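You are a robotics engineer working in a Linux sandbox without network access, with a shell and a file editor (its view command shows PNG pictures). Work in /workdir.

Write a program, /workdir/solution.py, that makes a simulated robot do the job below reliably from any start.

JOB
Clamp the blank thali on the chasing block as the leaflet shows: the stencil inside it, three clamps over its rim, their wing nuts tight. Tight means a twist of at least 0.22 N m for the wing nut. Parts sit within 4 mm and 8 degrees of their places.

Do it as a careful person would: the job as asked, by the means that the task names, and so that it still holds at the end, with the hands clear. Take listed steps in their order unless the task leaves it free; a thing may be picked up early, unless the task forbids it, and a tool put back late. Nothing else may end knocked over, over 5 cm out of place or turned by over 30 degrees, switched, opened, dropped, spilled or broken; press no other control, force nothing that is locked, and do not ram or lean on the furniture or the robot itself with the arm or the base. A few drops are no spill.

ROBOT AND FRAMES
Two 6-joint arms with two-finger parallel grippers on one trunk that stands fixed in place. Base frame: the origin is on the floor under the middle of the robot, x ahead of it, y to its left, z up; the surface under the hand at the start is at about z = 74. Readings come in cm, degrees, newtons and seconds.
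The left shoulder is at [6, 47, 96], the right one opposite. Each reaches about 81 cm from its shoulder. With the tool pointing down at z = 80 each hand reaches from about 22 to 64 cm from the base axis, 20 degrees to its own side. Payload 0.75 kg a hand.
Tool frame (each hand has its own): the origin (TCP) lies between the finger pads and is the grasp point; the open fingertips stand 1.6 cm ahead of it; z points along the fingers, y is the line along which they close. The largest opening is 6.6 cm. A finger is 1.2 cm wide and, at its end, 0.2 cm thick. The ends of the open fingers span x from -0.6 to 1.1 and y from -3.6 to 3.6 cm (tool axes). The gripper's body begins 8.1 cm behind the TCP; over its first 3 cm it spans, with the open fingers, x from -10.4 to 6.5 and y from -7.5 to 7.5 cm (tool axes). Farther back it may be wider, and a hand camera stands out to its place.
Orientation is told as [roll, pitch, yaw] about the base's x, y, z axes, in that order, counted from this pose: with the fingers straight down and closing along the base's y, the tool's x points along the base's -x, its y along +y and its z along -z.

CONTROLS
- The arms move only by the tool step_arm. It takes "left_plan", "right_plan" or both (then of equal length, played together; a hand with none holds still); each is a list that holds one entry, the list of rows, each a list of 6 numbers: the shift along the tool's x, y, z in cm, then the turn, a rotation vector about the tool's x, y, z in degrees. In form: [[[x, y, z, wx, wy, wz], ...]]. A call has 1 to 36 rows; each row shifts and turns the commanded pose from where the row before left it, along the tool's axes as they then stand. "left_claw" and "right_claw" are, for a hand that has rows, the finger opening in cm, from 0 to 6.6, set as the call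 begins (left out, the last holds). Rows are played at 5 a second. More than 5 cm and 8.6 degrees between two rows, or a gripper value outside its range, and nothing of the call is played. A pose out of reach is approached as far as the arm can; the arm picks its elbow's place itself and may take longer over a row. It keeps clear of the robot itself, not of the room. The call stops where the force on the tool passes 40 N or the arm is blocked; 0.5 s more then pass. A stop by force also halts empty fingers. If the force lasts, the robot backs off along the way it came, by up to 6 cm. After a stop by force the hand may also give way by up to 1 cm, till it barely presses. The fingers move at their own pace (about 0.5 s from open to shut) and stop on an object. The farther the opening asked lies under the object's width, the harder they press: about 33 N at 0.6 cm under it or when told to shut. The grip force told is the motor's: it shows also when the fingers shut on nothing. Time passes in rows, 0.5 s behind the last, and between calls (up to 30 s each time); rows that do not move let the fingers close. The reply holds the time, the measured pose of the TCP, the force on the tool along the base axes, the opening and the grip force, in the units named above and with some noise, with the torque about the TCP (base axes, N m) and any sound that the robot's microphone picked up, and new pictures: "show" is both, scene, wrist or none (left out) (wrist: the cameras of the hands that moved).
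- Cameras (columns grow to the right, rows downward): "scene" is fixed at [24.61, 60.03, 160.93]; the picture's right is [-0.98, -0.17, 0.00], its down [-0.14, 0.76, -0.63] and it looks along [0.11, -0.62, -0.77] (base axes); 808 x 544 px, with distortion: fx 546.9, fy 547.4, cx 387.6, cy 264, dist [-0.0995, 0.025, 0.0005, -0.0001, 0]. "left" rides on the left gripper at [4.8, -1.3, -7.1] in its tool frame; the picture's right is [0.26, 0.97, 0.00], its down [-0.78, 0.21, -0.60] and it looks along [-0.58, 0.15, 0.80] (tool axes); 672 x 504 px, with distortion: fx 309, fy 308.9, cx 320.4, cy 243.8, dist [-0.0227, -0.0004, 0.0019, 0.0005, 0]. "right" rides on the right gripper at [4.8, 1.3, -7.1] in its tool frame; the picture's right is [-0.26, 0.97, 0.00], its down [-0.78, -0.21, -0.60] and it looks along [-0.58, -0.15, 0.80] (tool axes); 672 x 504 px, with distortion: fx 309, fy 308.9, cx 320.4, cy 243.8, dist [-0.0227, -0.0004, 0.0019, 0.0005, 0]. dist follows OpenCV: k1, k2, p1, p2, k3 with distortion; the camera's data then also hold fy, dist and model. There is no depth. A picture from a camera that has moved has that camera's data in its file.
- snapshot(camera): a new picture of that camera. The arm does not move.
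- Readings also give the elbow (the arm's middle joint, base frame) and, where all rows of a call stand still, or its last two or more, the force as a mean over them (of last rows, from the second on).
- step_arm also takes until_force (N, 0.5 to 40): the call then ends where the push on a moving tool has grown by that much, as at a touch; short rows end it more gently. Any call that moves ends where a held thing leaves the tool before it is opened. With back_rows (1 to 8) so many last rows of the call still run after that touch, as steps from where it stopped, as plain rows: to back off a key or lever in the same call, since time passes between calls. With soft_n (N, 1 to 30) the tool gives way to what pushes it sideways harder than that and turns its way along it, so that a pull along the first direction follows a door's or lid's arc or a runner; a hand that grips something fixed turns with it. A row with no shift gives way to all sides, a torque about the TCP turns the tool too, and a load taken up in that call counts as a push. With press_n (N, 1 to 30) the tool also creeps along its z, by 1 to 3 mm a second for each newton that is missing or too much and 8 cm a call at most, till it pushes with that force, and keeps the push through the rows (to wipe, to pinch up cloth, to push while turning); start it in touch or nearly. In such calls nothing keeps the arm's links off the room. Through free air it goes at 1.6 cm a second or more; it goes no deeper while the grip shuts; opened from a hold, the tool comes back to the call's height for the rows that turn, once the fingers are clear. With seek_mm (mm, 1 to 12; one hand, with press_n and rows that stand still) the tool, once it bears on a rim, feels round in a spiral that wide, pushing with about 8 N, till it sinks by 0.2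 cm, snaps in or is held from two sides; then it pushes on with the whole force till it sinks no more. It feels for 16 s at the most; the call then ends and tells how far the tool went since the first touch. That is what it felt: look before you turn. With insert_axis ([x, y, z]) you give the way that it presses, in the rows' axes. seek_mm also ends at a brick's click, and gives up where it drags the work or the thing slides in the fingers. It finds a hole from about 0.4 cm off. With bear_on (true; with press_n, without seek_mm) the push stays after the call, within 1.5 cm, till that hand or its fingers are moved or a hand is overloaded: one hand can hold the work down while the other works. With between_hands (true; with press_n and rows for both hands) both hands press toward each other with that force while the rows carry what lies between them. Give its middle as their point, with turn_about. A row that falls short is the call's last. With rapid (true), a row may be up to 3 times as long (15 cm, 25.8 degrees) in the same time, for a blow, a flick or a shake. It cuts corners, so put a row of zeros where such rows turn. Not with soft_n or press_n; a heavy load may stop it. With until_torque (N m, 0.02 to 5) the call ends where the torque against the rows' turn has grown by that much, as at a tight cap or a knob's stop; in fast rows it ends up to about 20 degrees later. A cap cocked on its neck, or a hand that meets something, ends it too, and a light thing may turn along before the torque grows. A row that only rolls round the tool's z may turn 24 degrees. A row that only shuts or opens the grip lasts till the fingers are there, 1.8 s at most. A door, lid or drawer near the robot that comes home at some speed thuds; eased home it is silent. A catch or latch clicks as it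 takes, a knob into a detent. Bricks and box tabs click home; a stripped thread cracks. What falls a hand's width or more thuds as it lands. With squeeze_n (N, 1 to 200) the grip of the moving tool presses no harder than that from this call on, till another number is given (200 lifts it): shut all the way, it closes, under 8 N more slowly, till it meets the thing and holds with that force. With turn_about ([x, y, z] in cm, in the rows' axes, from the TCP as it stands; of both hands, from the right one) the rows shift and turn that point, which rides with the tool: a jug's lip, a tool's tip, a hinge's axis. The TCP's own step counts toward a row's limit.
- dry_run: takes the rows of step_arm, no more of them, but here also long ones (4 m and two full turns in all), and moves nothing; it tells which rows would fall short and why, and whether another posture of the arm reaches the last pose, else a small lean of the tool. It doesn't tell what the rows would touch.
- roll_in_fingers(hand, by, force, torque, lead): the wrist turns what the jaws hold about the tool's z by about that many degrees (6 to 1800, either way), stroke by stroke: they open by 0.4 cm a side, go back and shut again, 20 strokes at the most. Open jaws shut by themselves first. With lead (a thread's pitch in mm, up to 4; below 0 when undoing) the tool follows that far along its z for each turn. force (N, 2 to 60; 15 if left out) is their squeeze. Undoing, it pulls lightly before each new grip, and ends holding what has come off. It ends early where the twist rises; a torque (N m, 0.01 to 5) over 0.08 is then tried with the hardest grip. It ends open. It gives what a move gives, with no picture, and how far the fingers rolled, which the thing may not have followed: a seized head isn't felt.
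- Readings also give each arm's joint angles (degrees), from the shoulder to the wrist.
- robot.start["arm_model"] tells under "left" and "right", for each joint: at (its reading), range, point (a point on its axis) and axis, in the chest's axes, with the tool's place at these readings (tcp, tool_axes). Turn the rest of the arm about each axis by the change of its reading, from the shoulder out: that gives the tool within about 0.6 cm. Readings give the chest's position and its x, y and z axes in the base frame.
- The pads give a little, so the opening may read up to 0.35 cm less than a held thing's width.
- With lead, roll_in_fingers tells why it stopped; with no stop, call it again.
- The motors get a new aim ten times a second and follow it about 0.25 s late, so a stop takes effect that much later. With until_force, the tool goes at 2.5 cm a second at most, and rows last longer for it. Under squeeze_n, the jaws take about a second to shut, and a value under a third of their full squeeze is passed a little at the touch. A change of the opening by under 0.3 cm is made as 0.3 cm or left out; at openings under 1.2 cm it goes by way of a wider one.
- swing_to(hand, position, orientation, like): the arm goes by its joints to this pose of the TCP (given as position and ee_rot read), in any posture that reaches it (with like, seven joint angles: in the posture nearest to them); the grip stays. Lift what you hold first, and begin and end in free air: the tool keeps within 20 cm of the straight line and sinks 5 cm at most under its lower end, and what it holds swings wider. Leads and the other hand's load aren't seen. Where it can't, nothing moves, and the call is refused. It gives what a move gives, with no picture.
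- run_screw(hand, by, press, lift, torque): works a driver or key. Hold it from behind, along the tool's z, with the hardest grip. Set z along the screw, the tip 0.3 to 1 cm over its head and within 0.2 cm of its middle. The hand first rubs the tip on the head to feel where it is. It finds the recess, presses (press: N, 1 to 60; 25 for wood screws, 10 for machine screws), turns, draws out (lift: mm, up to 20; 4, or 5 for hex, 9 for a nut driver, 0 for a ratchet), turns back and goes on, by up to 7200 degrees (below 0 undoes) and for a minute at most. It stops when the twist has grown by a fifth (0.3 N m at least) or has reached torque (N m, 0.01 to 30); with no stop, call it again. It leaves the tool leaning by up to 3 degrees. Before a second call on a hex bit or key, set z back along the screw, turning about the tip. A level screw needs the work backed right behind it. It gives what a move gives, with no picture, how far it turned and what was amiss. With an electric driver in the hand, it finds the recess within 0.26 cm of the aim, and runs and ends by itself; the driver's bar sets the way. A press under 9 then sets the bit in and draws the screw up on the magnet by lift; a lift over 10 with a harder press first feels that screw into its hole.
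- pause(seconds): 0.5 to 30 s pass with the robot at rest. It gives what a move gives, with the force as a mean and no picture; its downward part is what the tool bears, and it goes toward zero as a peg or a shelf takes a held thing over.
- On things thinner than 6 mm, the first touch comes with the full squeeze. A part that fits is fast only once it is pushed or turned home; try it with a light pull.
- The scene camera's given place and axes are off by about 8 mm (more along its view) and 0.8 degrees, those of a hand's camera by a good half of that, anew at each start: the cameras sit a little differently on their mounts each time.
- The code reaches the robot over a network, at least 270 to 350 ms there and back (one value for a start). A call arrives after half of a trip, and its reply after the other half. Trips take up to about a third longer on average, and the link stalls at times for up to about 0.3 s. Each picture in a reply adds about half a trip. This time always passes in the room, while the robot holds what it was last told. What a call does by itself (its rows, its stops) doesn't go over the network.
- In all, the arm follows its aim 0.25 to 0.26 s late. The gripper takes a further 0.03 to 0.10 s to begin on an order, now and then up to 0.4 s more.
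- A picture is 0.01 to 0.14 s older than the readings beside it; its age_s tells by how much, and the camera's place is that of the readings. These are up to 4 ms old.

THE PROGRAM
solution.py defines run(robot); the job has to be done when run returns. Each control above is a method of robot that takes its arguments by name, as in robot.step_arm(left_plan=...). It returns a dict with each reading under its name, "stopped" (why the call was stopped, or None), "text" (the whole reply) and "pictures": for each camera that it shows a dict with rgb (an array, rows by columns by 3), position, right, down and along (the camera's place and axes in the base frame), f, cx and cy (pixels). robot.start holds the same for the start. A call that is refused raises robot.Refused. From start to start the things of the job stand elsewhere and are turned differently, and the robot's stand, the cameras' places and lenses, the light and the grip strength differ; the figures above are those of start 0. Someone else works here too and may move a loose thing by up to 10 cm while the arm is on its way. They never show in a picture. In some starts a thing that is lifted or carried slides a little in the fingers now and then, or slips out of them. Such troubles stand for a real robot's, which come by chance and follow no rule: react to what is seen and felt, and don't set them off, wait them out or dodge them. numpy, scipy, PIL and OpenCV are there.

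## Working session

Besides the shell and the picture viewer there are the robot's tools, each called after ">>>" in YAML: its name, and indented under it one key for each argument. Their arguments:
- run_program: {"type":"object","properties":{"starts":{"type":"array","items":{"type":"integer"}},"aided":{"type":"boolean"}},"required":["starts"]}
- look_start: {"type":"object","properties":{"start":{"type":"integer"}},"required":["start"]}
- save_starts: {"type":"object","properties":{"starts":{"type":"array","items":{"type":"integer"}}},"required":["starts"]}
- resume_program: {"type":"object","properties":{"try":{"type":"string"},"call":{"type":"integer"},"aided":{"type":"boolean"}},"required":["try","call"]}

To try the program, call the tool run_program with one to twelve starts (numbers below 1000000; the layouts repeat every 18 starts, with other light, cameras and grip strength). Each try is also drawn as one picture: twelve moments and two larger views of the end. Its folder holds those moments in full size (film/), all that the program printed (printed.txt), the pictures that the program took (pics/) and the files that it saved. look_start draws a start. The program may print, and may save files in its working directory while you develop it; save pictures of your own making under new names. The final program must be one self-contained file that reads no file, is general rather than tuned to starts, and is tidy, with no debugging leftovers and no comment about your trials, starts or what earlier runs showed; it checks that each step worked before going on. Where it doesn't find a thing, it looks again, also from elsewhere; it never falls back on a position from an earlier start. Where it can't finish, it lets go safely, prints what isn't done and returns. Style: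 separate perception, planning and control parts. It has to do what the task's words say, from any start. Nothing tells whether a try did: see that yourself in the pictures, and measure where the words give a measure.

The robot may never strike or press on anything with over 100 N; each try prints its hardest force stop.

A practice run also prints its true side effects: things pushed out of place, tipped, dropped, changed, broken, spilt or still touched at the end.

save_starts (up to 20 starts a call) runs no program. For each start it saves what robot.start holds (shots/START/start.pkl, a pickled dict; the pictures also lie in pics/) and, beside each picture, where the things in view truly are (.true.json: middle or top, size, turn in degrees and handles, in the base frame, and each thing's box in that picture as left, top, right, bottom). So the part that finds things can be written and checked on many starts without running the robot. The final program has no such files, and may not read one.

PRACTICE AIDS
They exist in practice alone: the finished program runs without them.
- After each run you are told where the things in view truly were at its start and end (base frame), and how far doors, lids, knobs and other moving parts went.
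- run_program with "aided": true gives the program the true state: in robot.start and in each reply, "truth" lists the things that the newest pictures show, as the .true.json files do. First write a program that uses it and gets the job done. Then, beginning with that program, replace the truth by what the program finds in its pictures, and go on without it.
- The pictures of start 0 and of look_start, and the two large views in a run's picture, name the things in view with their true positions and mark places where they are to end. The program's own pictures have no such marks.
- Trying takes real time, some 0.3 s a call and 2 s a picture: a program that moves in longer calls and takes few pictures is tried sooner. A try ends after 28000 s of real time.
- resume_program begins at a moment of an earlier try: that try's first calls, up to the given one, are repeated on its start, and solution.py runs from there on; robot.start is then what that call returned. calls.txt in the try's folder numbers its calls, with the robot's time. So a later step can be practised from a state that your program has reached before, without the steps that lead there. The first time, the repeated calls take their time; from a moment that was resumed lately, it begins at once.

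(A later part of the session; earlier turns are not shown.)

View /workdir/view/m0.png

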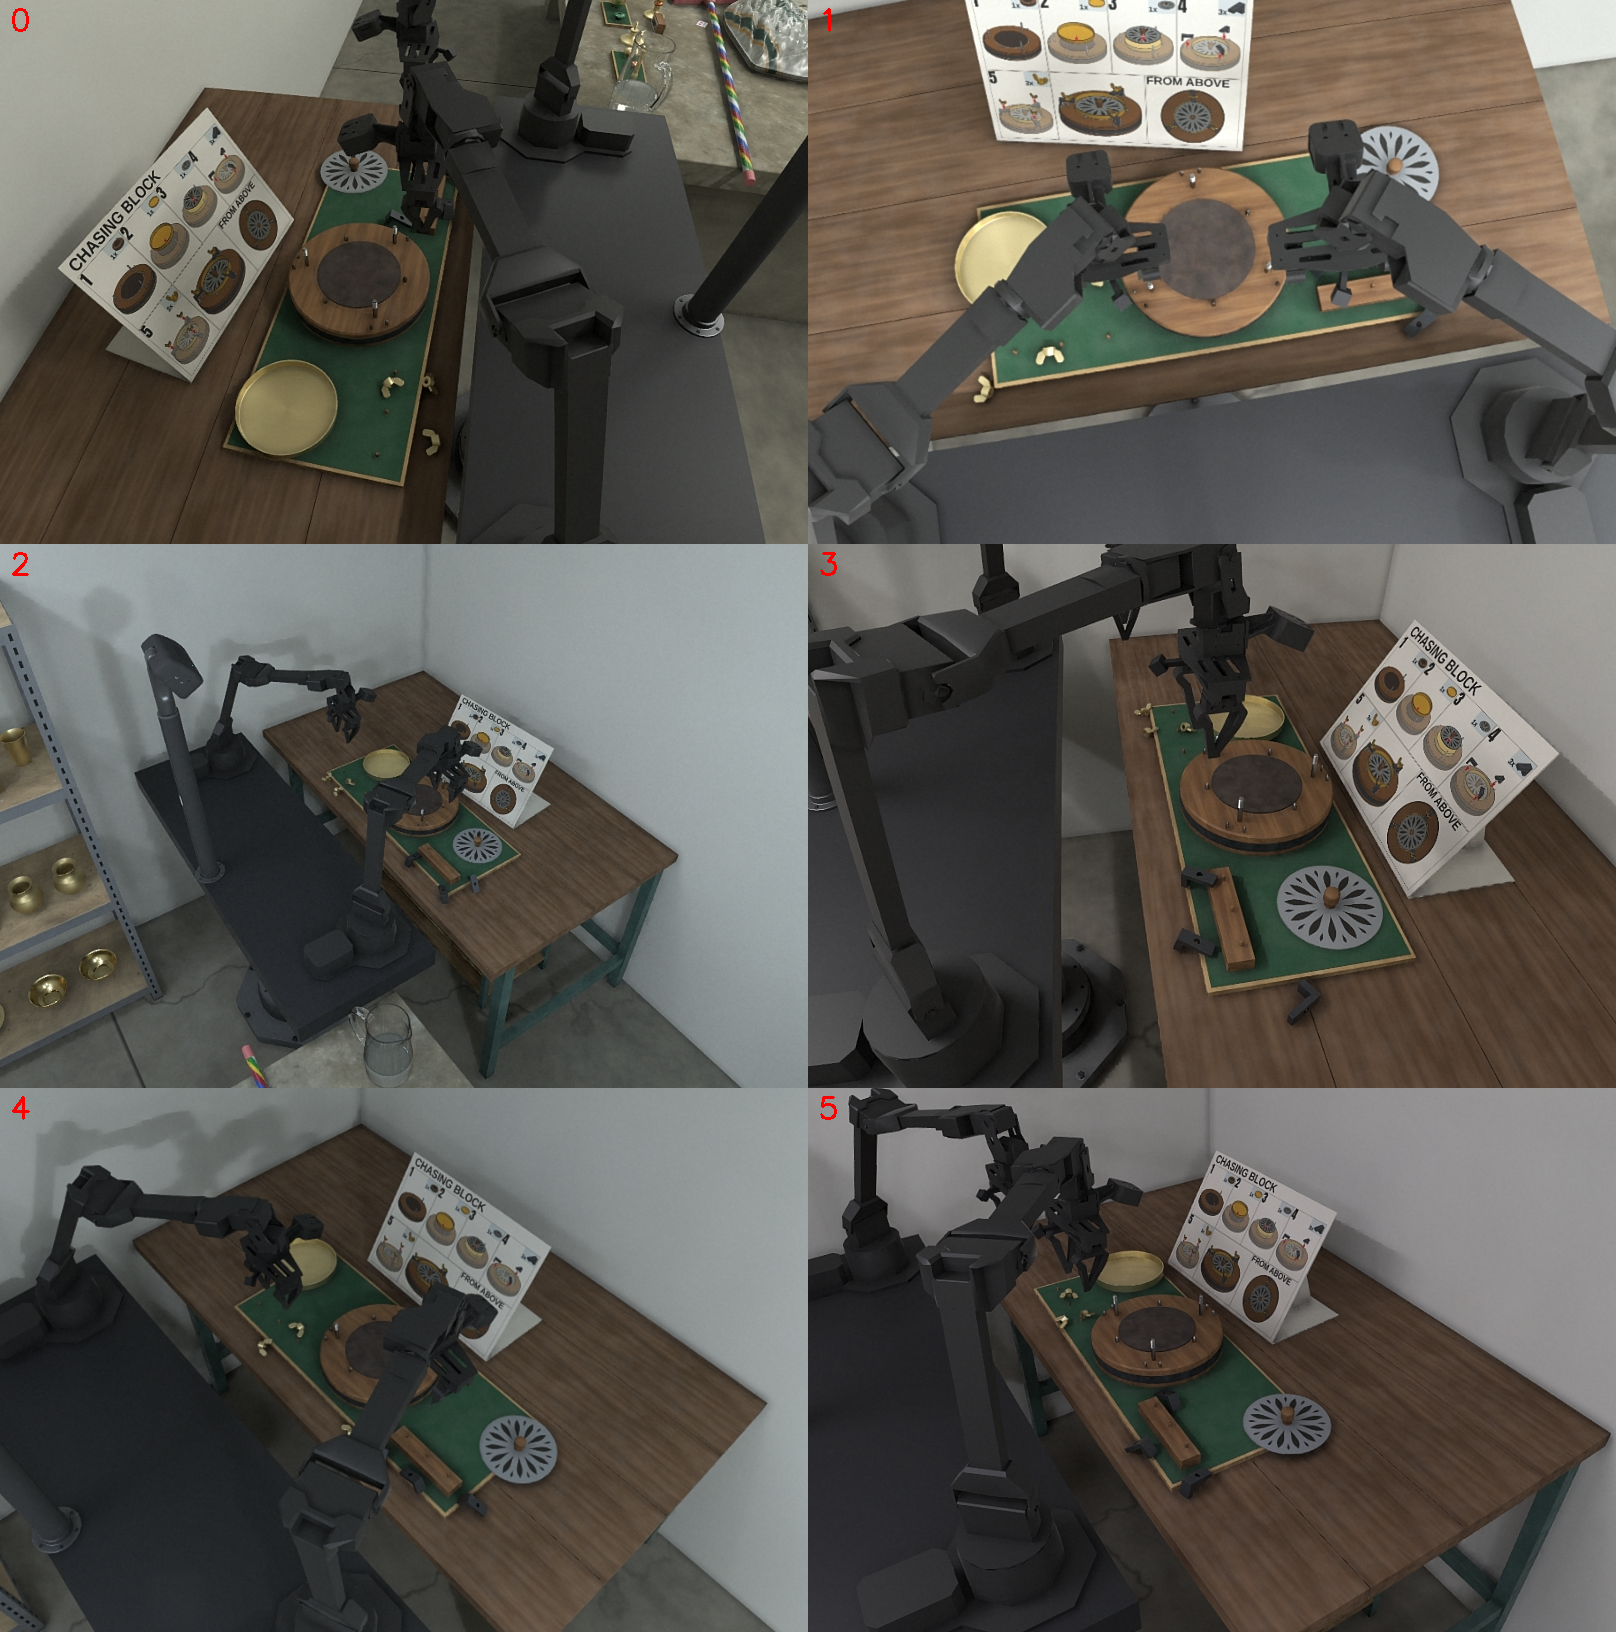

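```bash
cd /workdir; cat > solution.py <<'E'
import numpy as np, pickle, os, sys
from scipy.spatial.transform import Rotation as Rot
R0=np.diag([-1.,1,-1])
def rot(rpy): return Rot.from_euler('xyz',rpy,degrees=True).as_matrix()@R0
LOG=[]
def run(robot):
    print(os.getcwd(), sys.version, os.cpu_count(), [m for m in dir(robot) if m[0]!='_'])
    st=robot.start
    print(st['truth'])
    T={}
    for t in (st['truth']['things'] if isinstance(st['truth'],dict) else st['truth']): T.setdefault(t['name'],[]).append(t)
    cmd={h:(np.array(st[h+'_position']),rot(st[h+'_ee_rot'])) for h in('left','right')}
    def go(h,p,rpy,claw=None,show='wrist'):
        p0,Ra=cmd[h];Rb=rot(rpy);p=np.array(p,float)
        rv=Rot.from_matrix(Ra.T@Rb).as_rotvec()
        n=int(max(np.linalg.norm(p-p0)/3,np.degrees(np.linalg.norm(rv))/7))+1
        rows=[];R=Ra
        for i in range(n):
            rows.append(list(R.T@(p-p0)/n)+list(np.degrees(rv/n)));R=R@Rot.from_rotvec(rv/n).as_matrix()
        rows+=[[0]*6]*2
        kw={h+'_plan':[rows]}
        if claw is not None: kw[h+'_claw']=claw
        r=robot.step_arm(show=show,**kw)
        cmd[h]=(p,Rb)
        print(h,p,rpy,'->',r[h+'_position'],r[h+'_ee_rot'],r[h+'_ft_force'],r[h+'_joint angles'],r['stopped'],r['clock'])
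        LOG.append(r)
        return r
    b=np.array(T['chasing block'][0]['centre'])
    go('right',[33,-35,100],[0,0,0],show='none')
    r=go('left',[b[0]+8,2,100],[0,-20,0]); print(r['text'])
    go('left',[b[0]+12,-4,95],[0,-25,0])
    go('left',[b[0]-6,b[1],100],[0,20,0])
    go('left',[b[0]-6,b[1],92],[0,0,0])
    go('left',[b[0]-6,b[1]+8,87],[0,0,0])
    go('left',[b[0]-6,b[1]+8,95],[0,0,0],show='none')
    for t in T['wing nut']:
        c=np.array(t['centre'])
        go('left',c+[0,0,12],[0,0,0],show='none')
        go('left',c+[0,0,4],[0,0,0])
        go('left',c+[0,0,4],[0,0,-80])
        go('left',c+[0,0,12],[0,0,0],show='none')
    go('left',c+[0,0,15],[0,0,0],claw=0)
    for t in T['step clamp']:
        c=np.array(t['centre'])
        go('right',c+[0,0,14],[0,0,0],show='none')
        go('right',c+[0,0,5],[0,0,0])
        go('right',c+[0,0,5],[0,0,80])
        go('right',c+[0,0,14],[0,0,0],show='none')
    go('right',c+[0,0,15],[0,0,0],claw=0)
    print(r['truth'])
E
```

```text
(no output)
```

>>> run_program:
  starts: [0]
  aided: true

```text
start 0: the program ran to its end; ended at 88 s after 33 calls; force stops 0; side effects: none; picture: runs/003_start0/film.png
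truly, at the start (base frame, cm): chasing block middle [40.7, -2.1, 79.9], turned -92.0 degrees; blank brass thali middle [47.6, 25.2, 76.2], turned -2.0 degrees; leaf stencil middle [49.0, -35.6, 76.9], turned 60.0 degrees; step clamp middle [36.0, -20.3, 75.8], turned 1.0 degrees; step clamp middle [25.7, -26.1, 75.8], turned 95.0 degrees; step clamp middle [25.6, -36.9, 75.1], turned -55.0 degrees; wing nut middle [24.5, 15.9, 75.0], turned -69.0 degrees; wing nut middle [23.0, 26.3, 74.8], turned -70.0 degrees; wing nut middle [31.1, 18.2, 76.0], turned -132.0 degrees; chasing set board middle [40.2, -2.0, 76.2], turned -92.0 degrees
truly, at the end (base frame, cm): chasing block middle [40.7, -2.1, 79.9], turned -92.0 degrees; blank brass thali middle [46.2, 26.0, 76.2], turned -5.0 degrees; leaf stencil middle [49.0, -35.5, 76.9], turned 60.0 degrees; step clamp middle [36.0, -20.3, 75.8], turned 1.0 degrees; step clamp middle [25.7, -26.1, 75.8], turned 95.0 degrees; step clamp middle [25.6, -36.9, 75.1], turned -55.0 degrees; wing nut middle [24.5, 15.9, 75.0], turned -69.0 degrees; wing nut middle [23.0, 26.3, 74.8], turned -70.0 degrees; wing nut middle [31.1, 18.2, 76.0], turned -132.0 degrees; chasing set board middle [40.2, -2.0, 76.2], turned -92.0 degrees; chasing block leaflet middle [72.0, 0.7, 87.3], turned -100.0 degrees
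7, -25.99, 81.11] [-0.5, -0.3, 80.1] [1.2, -0.6, 1.6] [46.6, 8.6, 0.0, 133.6, -0.5, 37.3, -33.2] None 70.2
right [ 25.7 -26.1  89.8] [0, 0, 0] -> [25.61, -26.29, 89.15] [-0.9, 0.6, 0.0] [-0.1, -0.1, -7.1] [46.7, -3.1, 0.0, 128.1, -0.1, 56.2, 46.7] None 74.0
right [ 25.6 -36.9  89.1] [0, 0, 0] -> [25.66, -36.7, 89.07] [-0.2, 0.3, -0.1] [7.3, 4.9, 0.0] [27.6, -15.1, 0.0, 140.7, 0.0, 54.7, 27.7] None 76.1
right [ 25.6 -36.9  80.1] [0, 0, 0] -> [26.03, -36.63, 80.42] [0.5, -0.9, -0.2] [2.5, -0.5, 4.9] [27.4, 0.9, 0.0, 147.4, 0.2, 30.7, 27.3] None 78.1
right [ 25.6 -36.9  80.1] [0, 0, 80] -> [25.86, -36.58, 80.32] [-0.4, -0.7, 79.9] [1.7, 2.0, 2.3] [27.3, 1.1, 0.0, 147.5, 0.6, 30.7, -53.1] None 81.9
right [ 25.6 -36.9  89.1] [0, 0, 0] -> [25.37, -36.91, 88.58] [-0.3, 0.9, 0.3] [0.1, 0.3, -7.8] [27.4, -14.7, 0.0, 141.5, 0.2, 54.2, 27.0] None 85.8
right [ 25.6 -36.9  90.1] [0, 0, 0] -> [25.38, -36.93, 89.68] [-0.3, 0.8, -0.2] [1.0, -0.7, -8.8] [27.4, -16.3, 0.0, 140.4, 0.1, 56.8, 27.5] None 87.2
[{'name': 'chasing block', 'centre': [40.7, -2.1, 79.9], 'size': [27.0, 27.0, 9.4], 'yaw': -92.0, 'tilt': 0, 'foot_top_z': [75.2, 84.6]}, {'name': 'blank brass thali', 'centre': [47.6, 25.2, 76.2], 'size': [17.0, 17.0, 2.0], 'yaw': -2.0, 'tilt': 0, 'foot_top_z': [75.2, 77.2]}, {'name': 'leaf stencil', 'centre': [49.0, -35.6, 76.9], 'size': [15.9, 15.9, 3.4], 'yaw': 60.0, 'tilt': 0, 'foot_top_z': [75.2, 78.6]}, {'name': 'step clamp', 'centre': [36.0, -20.3, 75.8], 'size': [5.3, 2.0, 3.2], 'yaw': 1.0, 'tilt': 28, 'foot_top_z': [73.1, 78.5]}, {'name': 'step clamp', 'centre': [25.7, -26.1, 75.8], 'size': [5.3, 2.0, 3.2], 'yaw': 95.0, 'tilt': 28, 'foot_top_z': [73.1, 78.5]}, {'name': 'step clamp', 'centre': [25.6, -36.9, 75.1], 'size': [5.3, 2.0, 3.2], 'yaw': -55.0, 'tilt': 14, 'foot_top_z':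 [72.9, 77.3]}, {'name': 'wing nut', 'centre': [24.5, 15.9, 75.0], 'size': [4.3, 1.9, 2.4], 'yaw': -69.0, 'tilt': 137, 'foot_top_z': [73.5, 76.6]}, {'name': 'wing nut', 'centre': [23.0, 26.3, 74.8], 'size': [4.3, 1.9, 2.4], 'yaw': -70.0, 'tilt': 97, 'foot_top_z': [73.3, 76.3]}, {'name': 'wing nut', 'centre': [31.1, 18.2, 76.0], 'size': [4.3, 1.9, 2.4], 'yaw': -132.0, 'tilt': 97, 'foot_top_z': [74.5, 77.5]}, {'name': 'chasing set board', 'centre': [40.2, -2.0, 76.2], 'size': [72.0, 30.0, 4.4], 'yaw': -92.0, 'tilt': 0, 'foot_top_z': [74.0, 78.4]}, {'name': 'chasing block leaflet', 'centre': [72.0, 0.7, 87.3], 'size': [42.0, 19.3, 26.5], 'yaw': -100.0, 'tilt': 0, 'foot_top_z': [74.0, 100.5]}]
```

```bash
cd /workdir; ls runs/003_start0 runs/003_start0/pics | head -90 | tr '\n' ' '; cut -c1-260 runs/003_start0/printed.txt | head -50; head -5 runs/003_start0/calls.txt | cut -c1-300
```

```text
runs/003_start0: calls.txt film film.png pics printed.txt solution.py  runs/003_start0/pics: 000_left.json 000_left.png 000_right.json 000_right.png 000_scene.json 000_scene.png 002_left.json 002_left.png 003_left.json 003_left.png 005_left.json 005_left.png 006_left.json 006_left.png 007_left.json 007_left.png 011_left.json 011_left.png 013_left.json 013_left.png 017_left.json 017_left.png 018_left.json 018_left.png 023_left.json 023_left.png 024_left.json 024_left.png 027_left.json 027_left.png 030_right.json 030_right.png 031_right.json 031_right.png 036_right.json 036_right.png 037_right.json 037_right.png 042_right.json 042_right.png 043_right.json 043_right.png 046_right.json 046_right.png /workdir/runs/003_start0 3.13.15 (main, Aug  5 2026, 12:25:43) [GCC 15.3.0] 2 ['Refused', 'start']
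[{'name': 'chasing block', 'centre': [40.7, -2.1, 79.9], 'size': [27.0, 27.0, 9.4], 'yaw': -92.0, 'tilt': 0, 'foot_top_z': [75.2, 84.6]}, {'name': 'blank brass thali', 'centre': [47.6, 25.2, 76.2], 'size': [17.0, 17.0, 2.0], 'yaw': -2.0, 'tilt': 0, 'foot_top_z
right [ 33. -35. 100.] [0, 0, 0] -> [33.19, -34.85, 99.81] [-0.3, 0.8, -0.2] [8.7, 5.2, 4.4] [24.0, -9.6, 0.0, 112.7, 0.1, 77.8, 24.1] None 1.9
left [ 48.7   2.  100. ] [0, -20, 0] -> [44.27, 2.49, 101.61] [-0.4, -15.8, 0.2] [-5.7, 6.1, -1.5] [53.5, 52.8, 0.0, 14.8, -12.6, 102.3, 49.7] None 4.2
clock: 4.2
left_position: [44.27, 2.49, 101.61]
left_ee_rot: [-0.4, -15.8, 0.2]
left_ft_force: [-5.7, 6.1, -1.5]
left_torque: [-0.26, -0.15, -0.04]
left_finger_gap: 6.6
left_grasp_force: 0.1
left_joint angles: [53.5, 52.8, 0.0, 14.8, -12.6, 102.3, 49.7]
left_elbow: [22.41, 24.9, 109.4]
left hand out of reach, approached as far as the arm can: row 7 (row 7: the arm is stretched; short by 1.8 cm and 2.0 degrees)
right_position: [33.17, -34.87, 99.79]
right_ee_rot: [-0.3, 0.8, -0.2]
right_ft_force: [8.1, 3.8, 2.3]
right_torque: [-0.16, 0.27, -0.02]
right_finger_gap: 6.6
right_grasp_force: 0.0
right_joint angles: [24.0, -9.7, 0.0, 112.8, 0.1, 77.7, 24.1]
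right_elbow: [6.8, -46.7, 126.59]
left joints allow a turn about the tool's z of: [220.0, -120.0]
chest position: [-0.0, -0.01, 95.99]
chest axes: [[1.0, 0.0, 0.0], [0.0, 1.0, 0.0], [0.0, 0.0, 1.0]]
left [52.7 -4.  95. ] [0, -25, 0] -> [44.4, 2.4, 101.39] [-0.4, -15.9, 0.2] [-3.5, 4.4, -0.8] [53.5, 53.7, 0.0, 13.6, -12.8, 102.6, 49.7] None 5.4
left [ 34.7  -2.1 100. ] [0, 20, 0] -> [43.63, 2.62, 101.35] [0.1, -13.7, 0.1] [-1.7, 2.5, -0.5] [53.5, 53.8, 0.0, 13.0, -11.4, 104.8, 49.8] None 6.6
left [34.7 -2.1 92. ] [0, 0, 0] -> [48.09, 3.02, 93.0] [1.3, -32.2, -0.5] [11.0, -16.6, 0.7] [54.6, 42.4, 0.0, 55.7, -29.1, 65.8, 62.7] None 8.8
left [34.7  5.9 87. ] [0, 0, 0] -> [50.41, 10.7, 89.07] [0.8, -32.1, -0.5] [9.9, -12.6, -2.7] [47.2, 34.6, 0.0, 77.5, -31.2, 49.7, 63.6] None 11.0
left [34.7  5.9 95. ] [0, 0, 0] -> [46.38, 10.83, 95.97] [0.4, -32.6, -0.1] [7.9, -8.5, -3.1] [50.8, 24.7, 0.0, 80.7, -30.2, 56.8, 63.6] None 13.0
left [24.5 15.9 87. ] [0, 0, 0] -> [42.06, 20.75, 84.26] [0.5, -32.8, -0.2] [5.9, -8.1, -4.3] [46.3, 19.1, 0.0, 116.3, -50.4, 30.9, 87.3] None 15.5
left [24.5 15.9 79. ] [0, 0, 0] -> [46.31, 20.63, 78.54] [-0.5, -33.6, 0.2] [-6.7, 4.8, 4.5] [41.9, 31.1, 0.0, 110.3, -61.7, 24.4, 96.3] None 17.3
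left [24.5 15.9 79. ] [0, 0, -80] -> [46.67, 20.08, 78.87] [33.5, -6.8, -82.1] [-0.5, -1.8, 4.1] [42.0, 31.1, 0.0, 109.5, -61.9, 24.0, 16.4] None 21.2
left [24.5 15.9 87. ] [0, 0, 0] -> [42.06, 20.75, 84.21] [0.2, -32.8, -0.1] [8.0, -7.0, -5.0] [46.2, 19.1, 0.0, 116.4, -50.5, 30.5, 87.4] None 25.0
left [23.  26.3 86.8] [0, 0, 0] -> [40.66, 30.94, 83.32] [-0.2, -32.8, 0.1] [7.1, -7.1, -4.3] [33.9, 10.3, 0.0, 133.9, -67.2, 19.0, 95.5] None 27.0
left [23.  26.3 78.8] [0, 0, 0] -> [45.04, 30.94, 77.3] [-0.9, -33.6, 0.5] [-6.8, 1.9, 5.3] [29.5, 25.5, 0.0, 126.9, -99.8, 15.4, 125.6] None 28.9
left [23.  26.3 78.8] [0, 0, -80] -> [45.98, 29.81, 78.81] [34.7, -8.2, -82.2] [-1.6, -5.6, 8.8] [30.0, 24.1, 0.0, 125.6, -98.6, 15.1, 45.0] None 32.7
left [23.  26.3 86.8] [0, 0, 0] -> [41.0, 31.11, 83.41] [-0.8, -32.7, 0.5] [7.2, -3.9, -5.3] [33.0, 10.2, 0.0, 133.7, -66.2, 18.2, 94.0] None 36.6
left [31.1 18.2 88. ] [0, 0, 0] -> [47.02, 23.41, 89.56] [-1.3, -33.4, 1.0] [-7.4, 5.8, -0.1] [37.9, 14.9, 0.0, 110.2, -37.4, 32.7, 66.3] None 38.6
left [31.1 18.2 80. ] [0, 0, 0] -> [51.18, 22.99, 82.91] [-0.7, -33.1, 0.3] [-8.3, 4.0, 3.3] [34.8, 28.1, 0.0, 103.8, -43.5, 26.1, 70.7] None 40.5
left [31.1 18.2 80. ] [0, 0, -80] -> [51.31, 22.93, 82.96] [32.9, -6.4, -81.6] [-4.4, 1.9, 1.8] [34.8, 28.1, 0.0, 103.7, -44.0, 26.0, -8.6] None 44.3
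left [31.1 18.2 88. ] [0, 0, 0] -> [47.0, 23.13, 88.44] [0.3, -32.6, 0.0] [8.8, -6.4, -3.5] [38.4, 16.8, 0.0, 109.4, -38.0, 33.2, 66.9] None 48.1
left [31.1 18.2 91. ] [0, 0, 0] -> [45.45, 23.02, 91.16] [0.1, -32.9, 0.3] [8.4, -6.5, -3.9] [40.1, 12.1, 0.0, 110.5, -36.0, 36.8, 65.7] None 49.8
right [ 36.  -20.3  89.8] [0, 0, 0] -> [35.99, -20.58, 90.02] [-0.2, 0.2, -0.1] [-6.6, -7.0, 0.6] [41.4, 14.6, 0.0, 102.3, 0.0, 63.5, 41.5] None 52.6
right [ 36.  -20.3  80.8] [0, 0, 0] -> [36.32, -20.12, 81.33] [0.4, -0.5, -0.1] [2.2, 1.9, 3.7] [41.5, 24.0, 0.0, 107.0, 0.0, 48.4, 41.6] None 54.6
right [ 36.  -20.3  80.8] [0, 0, 80] -> [36.2, -20.18, 81.17] [-0.5, -0.3, 79.8] [-3.8, -2.9, 2.1] [41.8, 24.1, 0.0, 107.3, -0.4, 48.1, -37.8] None 58.4
right [ 36.  -20.3  89.8] [0, 0, 0] -> [35.64, -20.63, 88.65] [-1.0, 1.2, 0.5] [-1.0, -1.3, -6.2] [41.6, 16.1, 0.0, 103.0, 0.1, 62.6, 41.1] None 62.3
right [ 25.7 -26.1  89.8] [0, 0, 0] -> [25.72, -26.08, 89.56] [-0.5, 0.5, 0.0] [7.6, 5.8, -0.9] [46.6, -3.5, 0.0, 127.5, 0.1, 56.7, 46.6] None 64.3
right [ 25.7 -26.1  80.8] [0, 0, 0] -> [26.06, -25.77, 81.24] [0.7, -0.6, 0.0] [2.0, 2.0, 5.5] [46.6, 8.5, 0.0, 133.3, 0.0, 37.3, 46.6] None 66.4
right [ 25.7 -26.1  80.8] [0, 0, 80] -> [25.97, -25.99, 81.11] [-0.5, -0.3, 80.1] [1.2, -0.6, 1.6] [46.6, 8.6, 0.0, 133.6, -0.5, 37.3, -33.2] None 70.2
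1 1.9 s step_arm
2 4.2 s step_arm
3 5.4 s step_arm
4 6.6 s step_arm
5 8.8 s step_arm
```

View /workdir/runs/003_start0/film.png

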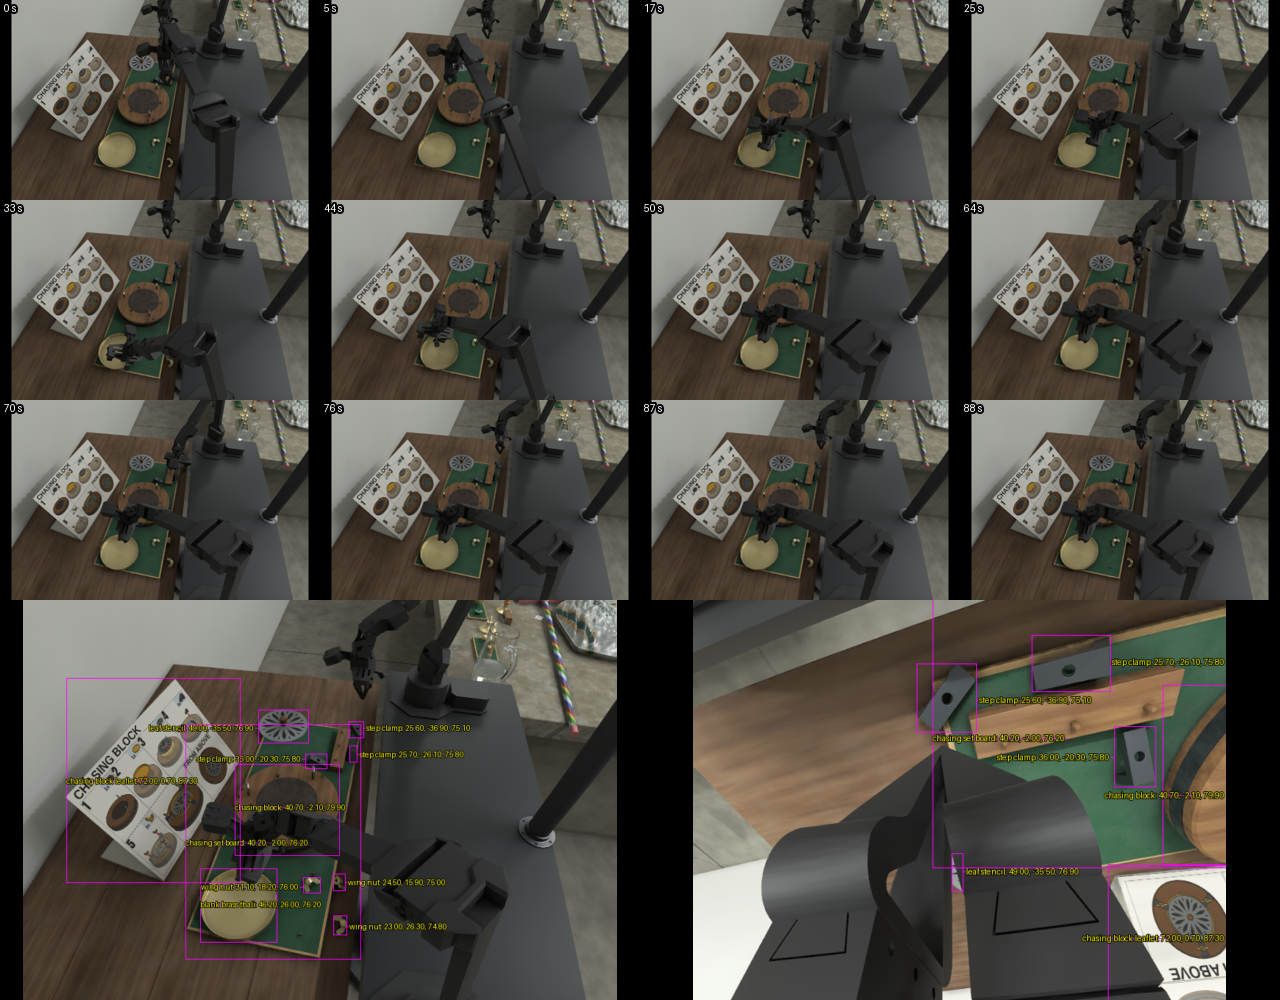

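```bash
cd /workdir; cat > dev/grid.py <<'E'
import cv2,numpy as np,sys
def grid(ims,cols,out,scale=1.0):
    ims=[cv2.resize(i,None,fx=scale,fy=scale,interpolation=cv2.INTER_AREA if scale<1 else cv2.INTER_CUBIC) if scale!=1 else i for i in ims]
    H=max(i.shape[0] for i in ims);W=max(i.shape[1] for i in ims)
    rows=(len(ims)+cols-1)//cols
    o=np.zeros((rows*H,cols*W,3),np.uint8)
    for k,i in enumerate(ims):
        if i.ndim==2:i=np.dstack([i]*3)
        o[k//cols*H:k//cols*H+i.shape[0],k%cols*W:k%cols*W+i.shape[1]]=i
    cv2.imwrite(out,o)
if __name__=='__main__':
    cols=int(sys.argv[1]);sc=float(sys.argv[2]);ims=[]
    for f in sys.argv[3:]:
        i=cv2.imread(f);cv2.putText(i,f.split('/')[-1][:-4],(5,20),0,.7,(0,0,255),2);ims.append(i)
    grid(ims,cols,'/workdir/view/g.png',sc)
E
P=runs/003_start0/pics; python3 dev/grid.py 2 1 $P/007_left.png $P/030_right.png $P/031_right.png $P/036_right.png $P/042_right.png $P/043_right.png
python3 -c "
import cv2
i=cv2.imread('runs/003_start0/pics/007_left.png');cv2.imwrite('view/a.png',cv2.resize(i[::-1,::-1],None,fx=2,fy=2,interpolation=cv2.INTER_CUBIC))"
```

```text
(no output)
```

View /workdir/view/g.png

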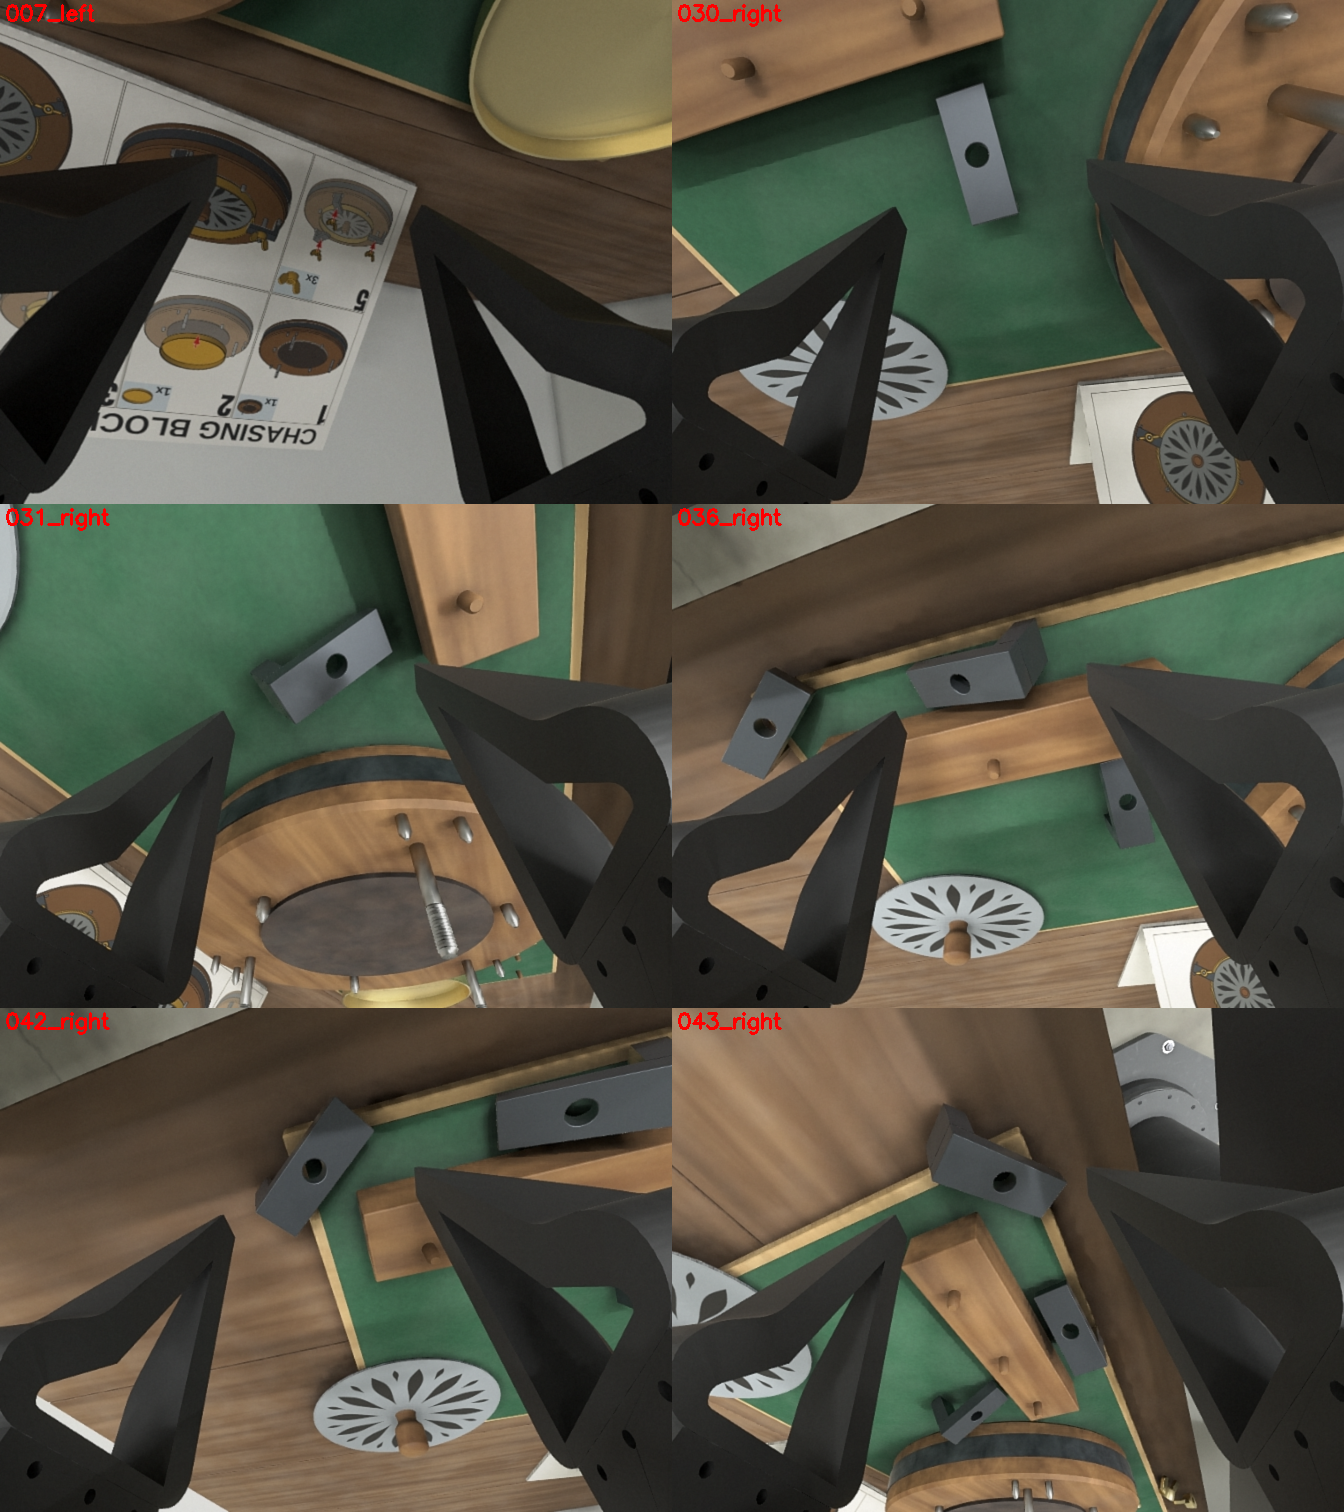

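```bash
cd /workdir; cat > dev/kin.py <<'E'
import numpy as np
from scipy.spatial.transform import Rotation as Rot
DOWN=np.diag([-1.,1,-1])
def rot(rpy): return Rot.from_euler('xyz',rpy,degrees=True).as_matrix()@DOWN
def rv(v): return Rot.from_rotvec(v,degrees=True).as_matrix()
def rvec(R): return Rot.from_matrix(R).as_rotvec(degrees=True)
def pose(R,p):
    T=np.eye(4);T[:3,:3]=R;T[:3,3]=p;return T
inv=np.linalg.inv
J=[0,1,3,4,5,6]
class Kin:
    def __init__(s,start,h):
        m=start['arm_model'][h];c=np.array([0,0,96.])
        s.at=np.array(m['at'])[J];s.rng=np.array(m['range'])[J]
        s.pt=np.array(m['point'])[J]+c;s.ax=np.array(m['axis'])[J];s.ax/=np.linalg.norm(s.ax,axis=1)[:,None]
        s.T0=pose(Rot.from_matrix(np.array(m['tool_axes']).T).as_matrix(),np.array(m['tcp'])+c)
    def fk(s,q,jac=False):
        T=np.eye(4);A=[];P=[]
        for i in range(6):
            A.append(T[:3,:3]@s.ax[i]);P.append(T[:3,:3]@s.pt[i]+T[:3,3])
            R=rv(s.ax[i]*(q[i]-s.at[i]));T=T@pose(R,s.pt[i]-R@s.pt[i])
        T=T@s.T0
        if not jac:return T
        A=np.array(A);P=np.array(P)
        return T,np.vstack([np.cross(A,T[:3,3]-P).T*np.pi/180,A.T]),A,P
    def ik(s,T,q):
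        q=np.array(q,float)
        for i in range(60):
            F,Jm,_,_=s.fk(q,True)
            e=np.r_[T[:3,3]-F[:3,3],rvec(T[:3,:3]@F[:3,:3].T)]
            if np.abs(e).max()<1e-4:return q,True
            d=np.linalg.solve(Jm.T@Jm+1e-5*np.eye(6),Jm.T@e);q+=d*min(1,15/np.abs(d).max())
        return q,False
if __name__=='__main__':
    import pickle
    np.set_printoptions(precision=3,suppress=True)
    for s in (0,5):
      d=pickle.load(open(f'shots/{s}/start.pkl','rb'))
      for h in('left','right'):
        k=Kin(d,h);T,_,A,P=k.fk(np.zeros(6),True)
        print(h,T[:3].tolist().__repr__()[:0],T[:3].round(3).ravel(),A.round(3).ravel(),P.round(2).ravel())
E
python3 dev/kin.py
```

```text
left  [  1.      0.001  -0.001  11.946  -0.001   1.     -0.     46.995   0.001
   0.      1.    175.973] [ 0.  0. -1. -0.  1.  0. -0.  1. -0.  0.  0. -1. -0.  1. -0.  0.  0. -1.] [  6.    47.    91.19   6.    47.    96.    11.95  47.   126.    11.95
  47.   146.    11.96  47.   156.    11.96  46.99 166.47]
right  [  1.     -0.001  -0.001  11.946   0.001   1.     -0.    -47.001   0.001
   0.      1.    175.979] [ 0.  0.  1.  0.  1.  0.  0.  1.  0.  0. -0.  1.  0.  1.  0. -0. -0.  1.] [  6.   -47.    91.2    6.   -47.    96.    11.96 -47.   126.    11.96
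 -47.   146.    11.95 -47.   156.    11.95 -47.01 166.48]
left  [  1.      0.001  -0.001  11.939  -0.001   1.      0.     47.001   0.001
  -0.      1.    175.975] [ 0.  0. -1. -0.  1.  0. -0.  1.  0.  0. -0. -1.  0.  1. -0.  0. -0. -1.] [  6.    47.    91.2    6.    47.    96.    11.95  47.   126.    11.95
  47.   146.    11.95  47.   156.    11.95  47.   166.47]
right  [  1.     -0.001  -0.001  11.939   0.001   1.      0.    -46.995   0.001
  -0.      1.    175.986] [ 0.  0.  1.  0.  1.  0.  0.  1. -0.  0.  0.  1.  0.  1. -0. -0.  0.  1.] [  6.   -47.    91.19   6.   -47.    96.    11.95 -47.   126.    11.95
 -47.   146.    11.95 -47.   156.    11.95 -47.   166.49]
```

```bash
cd /workdir; df -h . | tail -1; cat > dev/kin.py <<'E'
import numpy as np, pickle, cv2
from scipy.spatial.transform import Rotation as Rot
np.set_printoptions(precision=2,suppress=True,linewidth=170)
DOWN=np.diag([-1.,1,-1])
def rot(rpy): return Rot.from_euler('xyz',rpy,degrees=True).as_matrix()@DOWN
def rv(v): return cv2.Rodrigues(np.radians(np.array(v,float)))[0]
def rvec(R): return Rot.from_matrix(R).as_rotvec(degrees=True)
def pose(R,p):
    T=np.eye(4);T[:3,:3]=R;T[:3,3]=p;return T
inv=np.linalg.inv
def Rz(a):
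    c,s=np.cos(np.radians(a)),np.sin(np.radians(a));return np.array([[c,-s,0],[s,c,0],[0,0,1.]])
def Ry(a):
    c,s=np.cos(np.radians(a)),np.sin(np.radians(a));return np.array([[c,0,s],[0,1.,0],[-s,0,c]])
def Rx(a):
    c,s=np.cos(np.radians(a)),np.sin(np.radians(a));return np.array([[1.,0,0],[0,c,-s],[0,s,c]])
J=[0,1,3,4,5,6]
SG={'left':-1,'right':1}
def wrap(a): return (a+180)%360-180
def fk(h,q):
    s=SG[h];R=Rz(s*q[0])@Ry(q[1]);p=np.array([6,-47.*s,96])+R@[5.955,0,30];R=R@Ry(q[2]);p=p+R@[0,0,30]
    R=R@Rz(s*q[3])@Ry(q[4])@Rz(s*q[5]);return pose(R,p+R[:,2]*19.98)
def ik(h,T):
    s=SG[h];w=T[:3,3]-19.98*T[:3,2]-[6,-47.*s,96];L=np.hypot(5.955,30);o=np.degrees(np.arctan2(5.955,30));d=np.linalg.norm(w)
    c=(d*d-L*L-900)/(60*L)
    if abs(c)>1:return None
    e=np.arccos(c);q1=np.degrees(np.arctan2(w[1],w[0]))
    q2=np.degrees(np.arctan2(np.hypot(w[0],w[1]),w[2])-np.arctan2(30*np.sin(e),L+30*np.cos(e)))-o;q3=np.degrees(e)+o
    M=(Rz(q1)@Ry(q2+q3)).T@T[:3,:3]
    return np.array([s*q1,q2,q3,s*np.degrees(np.arctan2(M[1,2],M[0,2])),np.degrees(np.arccos(M[2,2])),s*np.degrees(np.arctan2(M[2,1],-M[2,0]))])
def meas(r,h): return pose(rot(r[h+'_ee_rot']),r[h+'_position'])
def joints(r,h): return np.array(r[h+'_joint angles'])[J]
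class Rec:
    def __init__(s,robot):
        s.r=robot;s.start=robot.start;s.Refused=robot.Refused;s.f=open('log.pkl','wb');s.n=0;s.tag=None;s.dump('start',{},robot.start)
    def dump(s,name,kw,r):
        r=dict(r)
        if r.get('pictures'):
            r['pictures']={c:{k:(v if k!='rgb' else cv2.imencode('.png',v)[1]) for k,v in p.items()} for c,p in r['pictures'].items()}
        pickle.dump((name,kw,r,s.tag),s.f);s.f.flush()
    def __getattr__(s,name):
        def f(**kw):
            r=getattr(s.r,name)(**kw);s.n+=1;s.dump(name,kw,r);return r
        return f
def load(path,pics=True):
    out=[]
    with open(path+'/log.pkl','rb') as f:
        while True:
            try:e=pickle.load(f)
            except EOFError:return out
            if pics:
                for p in (e[2].get('pictures') or {}).values():p['rgb']=cv2.imdecode(p['rgb'],1)
            out.append(e)
def look(d,roll=0):
    """tool rotation with z along d, by the least turn from straight down"""
    d=np.array(d,float);d/=np.linalg.norm(d);a=np.cross([0,0,-1.],d);n=np.linalg.norm(a)
    return (rv(a/n*np.degrees(np.arctan2(n,-d[2]))) if n>1e-9 else np.eye(3))@Rz(roll)@DOWN
class Arm:
    def __init__(s,robot,h):
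        s.robot=robot;s.h=h;s.r=robot.start;s.cmd=meas(s.r,h)
    def rows(s,Ts,step=3,turn=7):
        rows=[];A=s.cmd
        for B in Ts:
            if ik(s.h,B) is None: raise Exception(f'unreachable {B}')
            v=rvec(A[:3,:3].T@B[:3,:3]);dp=B[:3,3]-A[:3,3]
            n=int(max(np.linalg.norm(dp)/step,np.linalg.norm(v)/turn))+1;R=A[:3,:3]
            for i in range(n):
                rows.append([float(x) for x in list(R.T@dp/n)+list(v/n)]);R=R@rv(v/n)
            A=B
        return rows
    def go(s,Ts,claw=None,show='none',step=3,turn=7,still=1,say=True,**kw):
        if not isinstance(Ts,list):Ts=[Ts]
        rows=s.rows(Ts,step,turn)+[[0]*6]*still;h=s.h
        s.robot.tag=(h,Ts[-1])
        while rows:
            k=dict(kw);k[h+'_plan']=[rows[:36]];rows=rows[36:]
            if claw is not None:k[h+'_claw']=claw
            r=s.r=s.robot.step_arm(show='none' if rows else show,**k)
            if r['stopped']:break
        s.cmd=Ts[-1];m=meas(r,h)
        if r['stopped'] or 'out of reach' in r['text'] or 'press_n' in kw or 'soft_n' in kw: s.cmd=m
        if say:s.say(Ts[-1])
        return r
    def say(s,T=None):
        r=s.r;h=s.h;m=meas(r,h);T=s.cmd if T is None else T
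        extra=[l for l in r['text'].split('\n') if not l.startswith(('left_','right_','chest','clock','left joints','right joints'))]
        print(s.robot.n,h[0],m[:3,3],'e',m[:3,3]-T[:3,3],'dq',joints(r,h)-ik(h,T),'F',r[h+'_ft_force'],r[h+'_torque'],'g',r[h+'_finger_gap'],r['stopped'] or '',*extra)
def truth(r):
    T={}
    for t in r['truth']: T.setdefault(t['name'],[]).append(t)
    return T
E
cat > solution.py <<'E'
import sys;sys.path.insert(0,'/workdir/dev')
from kin import *
def run(robot):
    robot=Rec(robot);T=truth(robot.start)
    L,R=Arm(robot,'left'),Arm(robot,'right')
    b=np.array(T['chasing block'][0]['centre'])
    R.go(pose(rot([0,0,0]),[33,-38,100]))
    # leaflet
    L.go(pose(rot([0,-55,0]),[52,3,97]),show='wrist')
    L.go(pose(rot([0,-70,0]),[57,8,94]),show='wrist')
    L.go(pose(rot([0,-70,0]),[56,-3,92]),show='wrist')
    # block
    L.go(pose(rot([0,25,0]),[28,6,100]),show='wrist')
    L.go(pose(rot([0,0,0]),[32,4,95]),show='wrist')
    L.go(pose(rot([0,0,0]),[35,7,88]),show='wrist')
    L.go(pose(rot([0,0,-90]),[36,12,88]),show='wrist')
    L.go(pose(rot([30,0,0]),[36,14,86]),show='wrist')
    L.go(pose(rot([0,-30,-90]),[36,12,85]),show='wrist')
    L.go(pose(rot([0,0,0]),[32,16,90]))
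    for t in T['wing nut']:
        c=np.array(t['centre'])
        L.go(pose(rot([0,0,0]),c+[0,0,10]))
        L.go(pose(rot([0,0,0]),c+[-2,0,4]),show='wrist')
        L.go(pose(rot([0,0,-90]),c+[0,2,4]),show='wrist')
        L.go(pose(rot([0,0,-170]),c+[2,0,4]),show='wrist')
        L.go(pose(rot([0,0,-85]),c+[0,0,10]))
    for g in (5,3,2,1,0):
        L.go(pose(rot([0,0,0]),[35,20,92]),claw=g,show='wrist',still=4)
    # friction
    p=np.array([44,-12,90.]);R.go(pose(rot([0,0,0]),p))
    for ax in range(3):
        for d in [.1]*4+[.2]*4+[-.2]*8+[.4]:
            p[ax]+=d;R.go(pose(rot([0,0,0]),p),still=0)
E
```

```text
/dev/vda        252G  1.5G   80G   2% /
```

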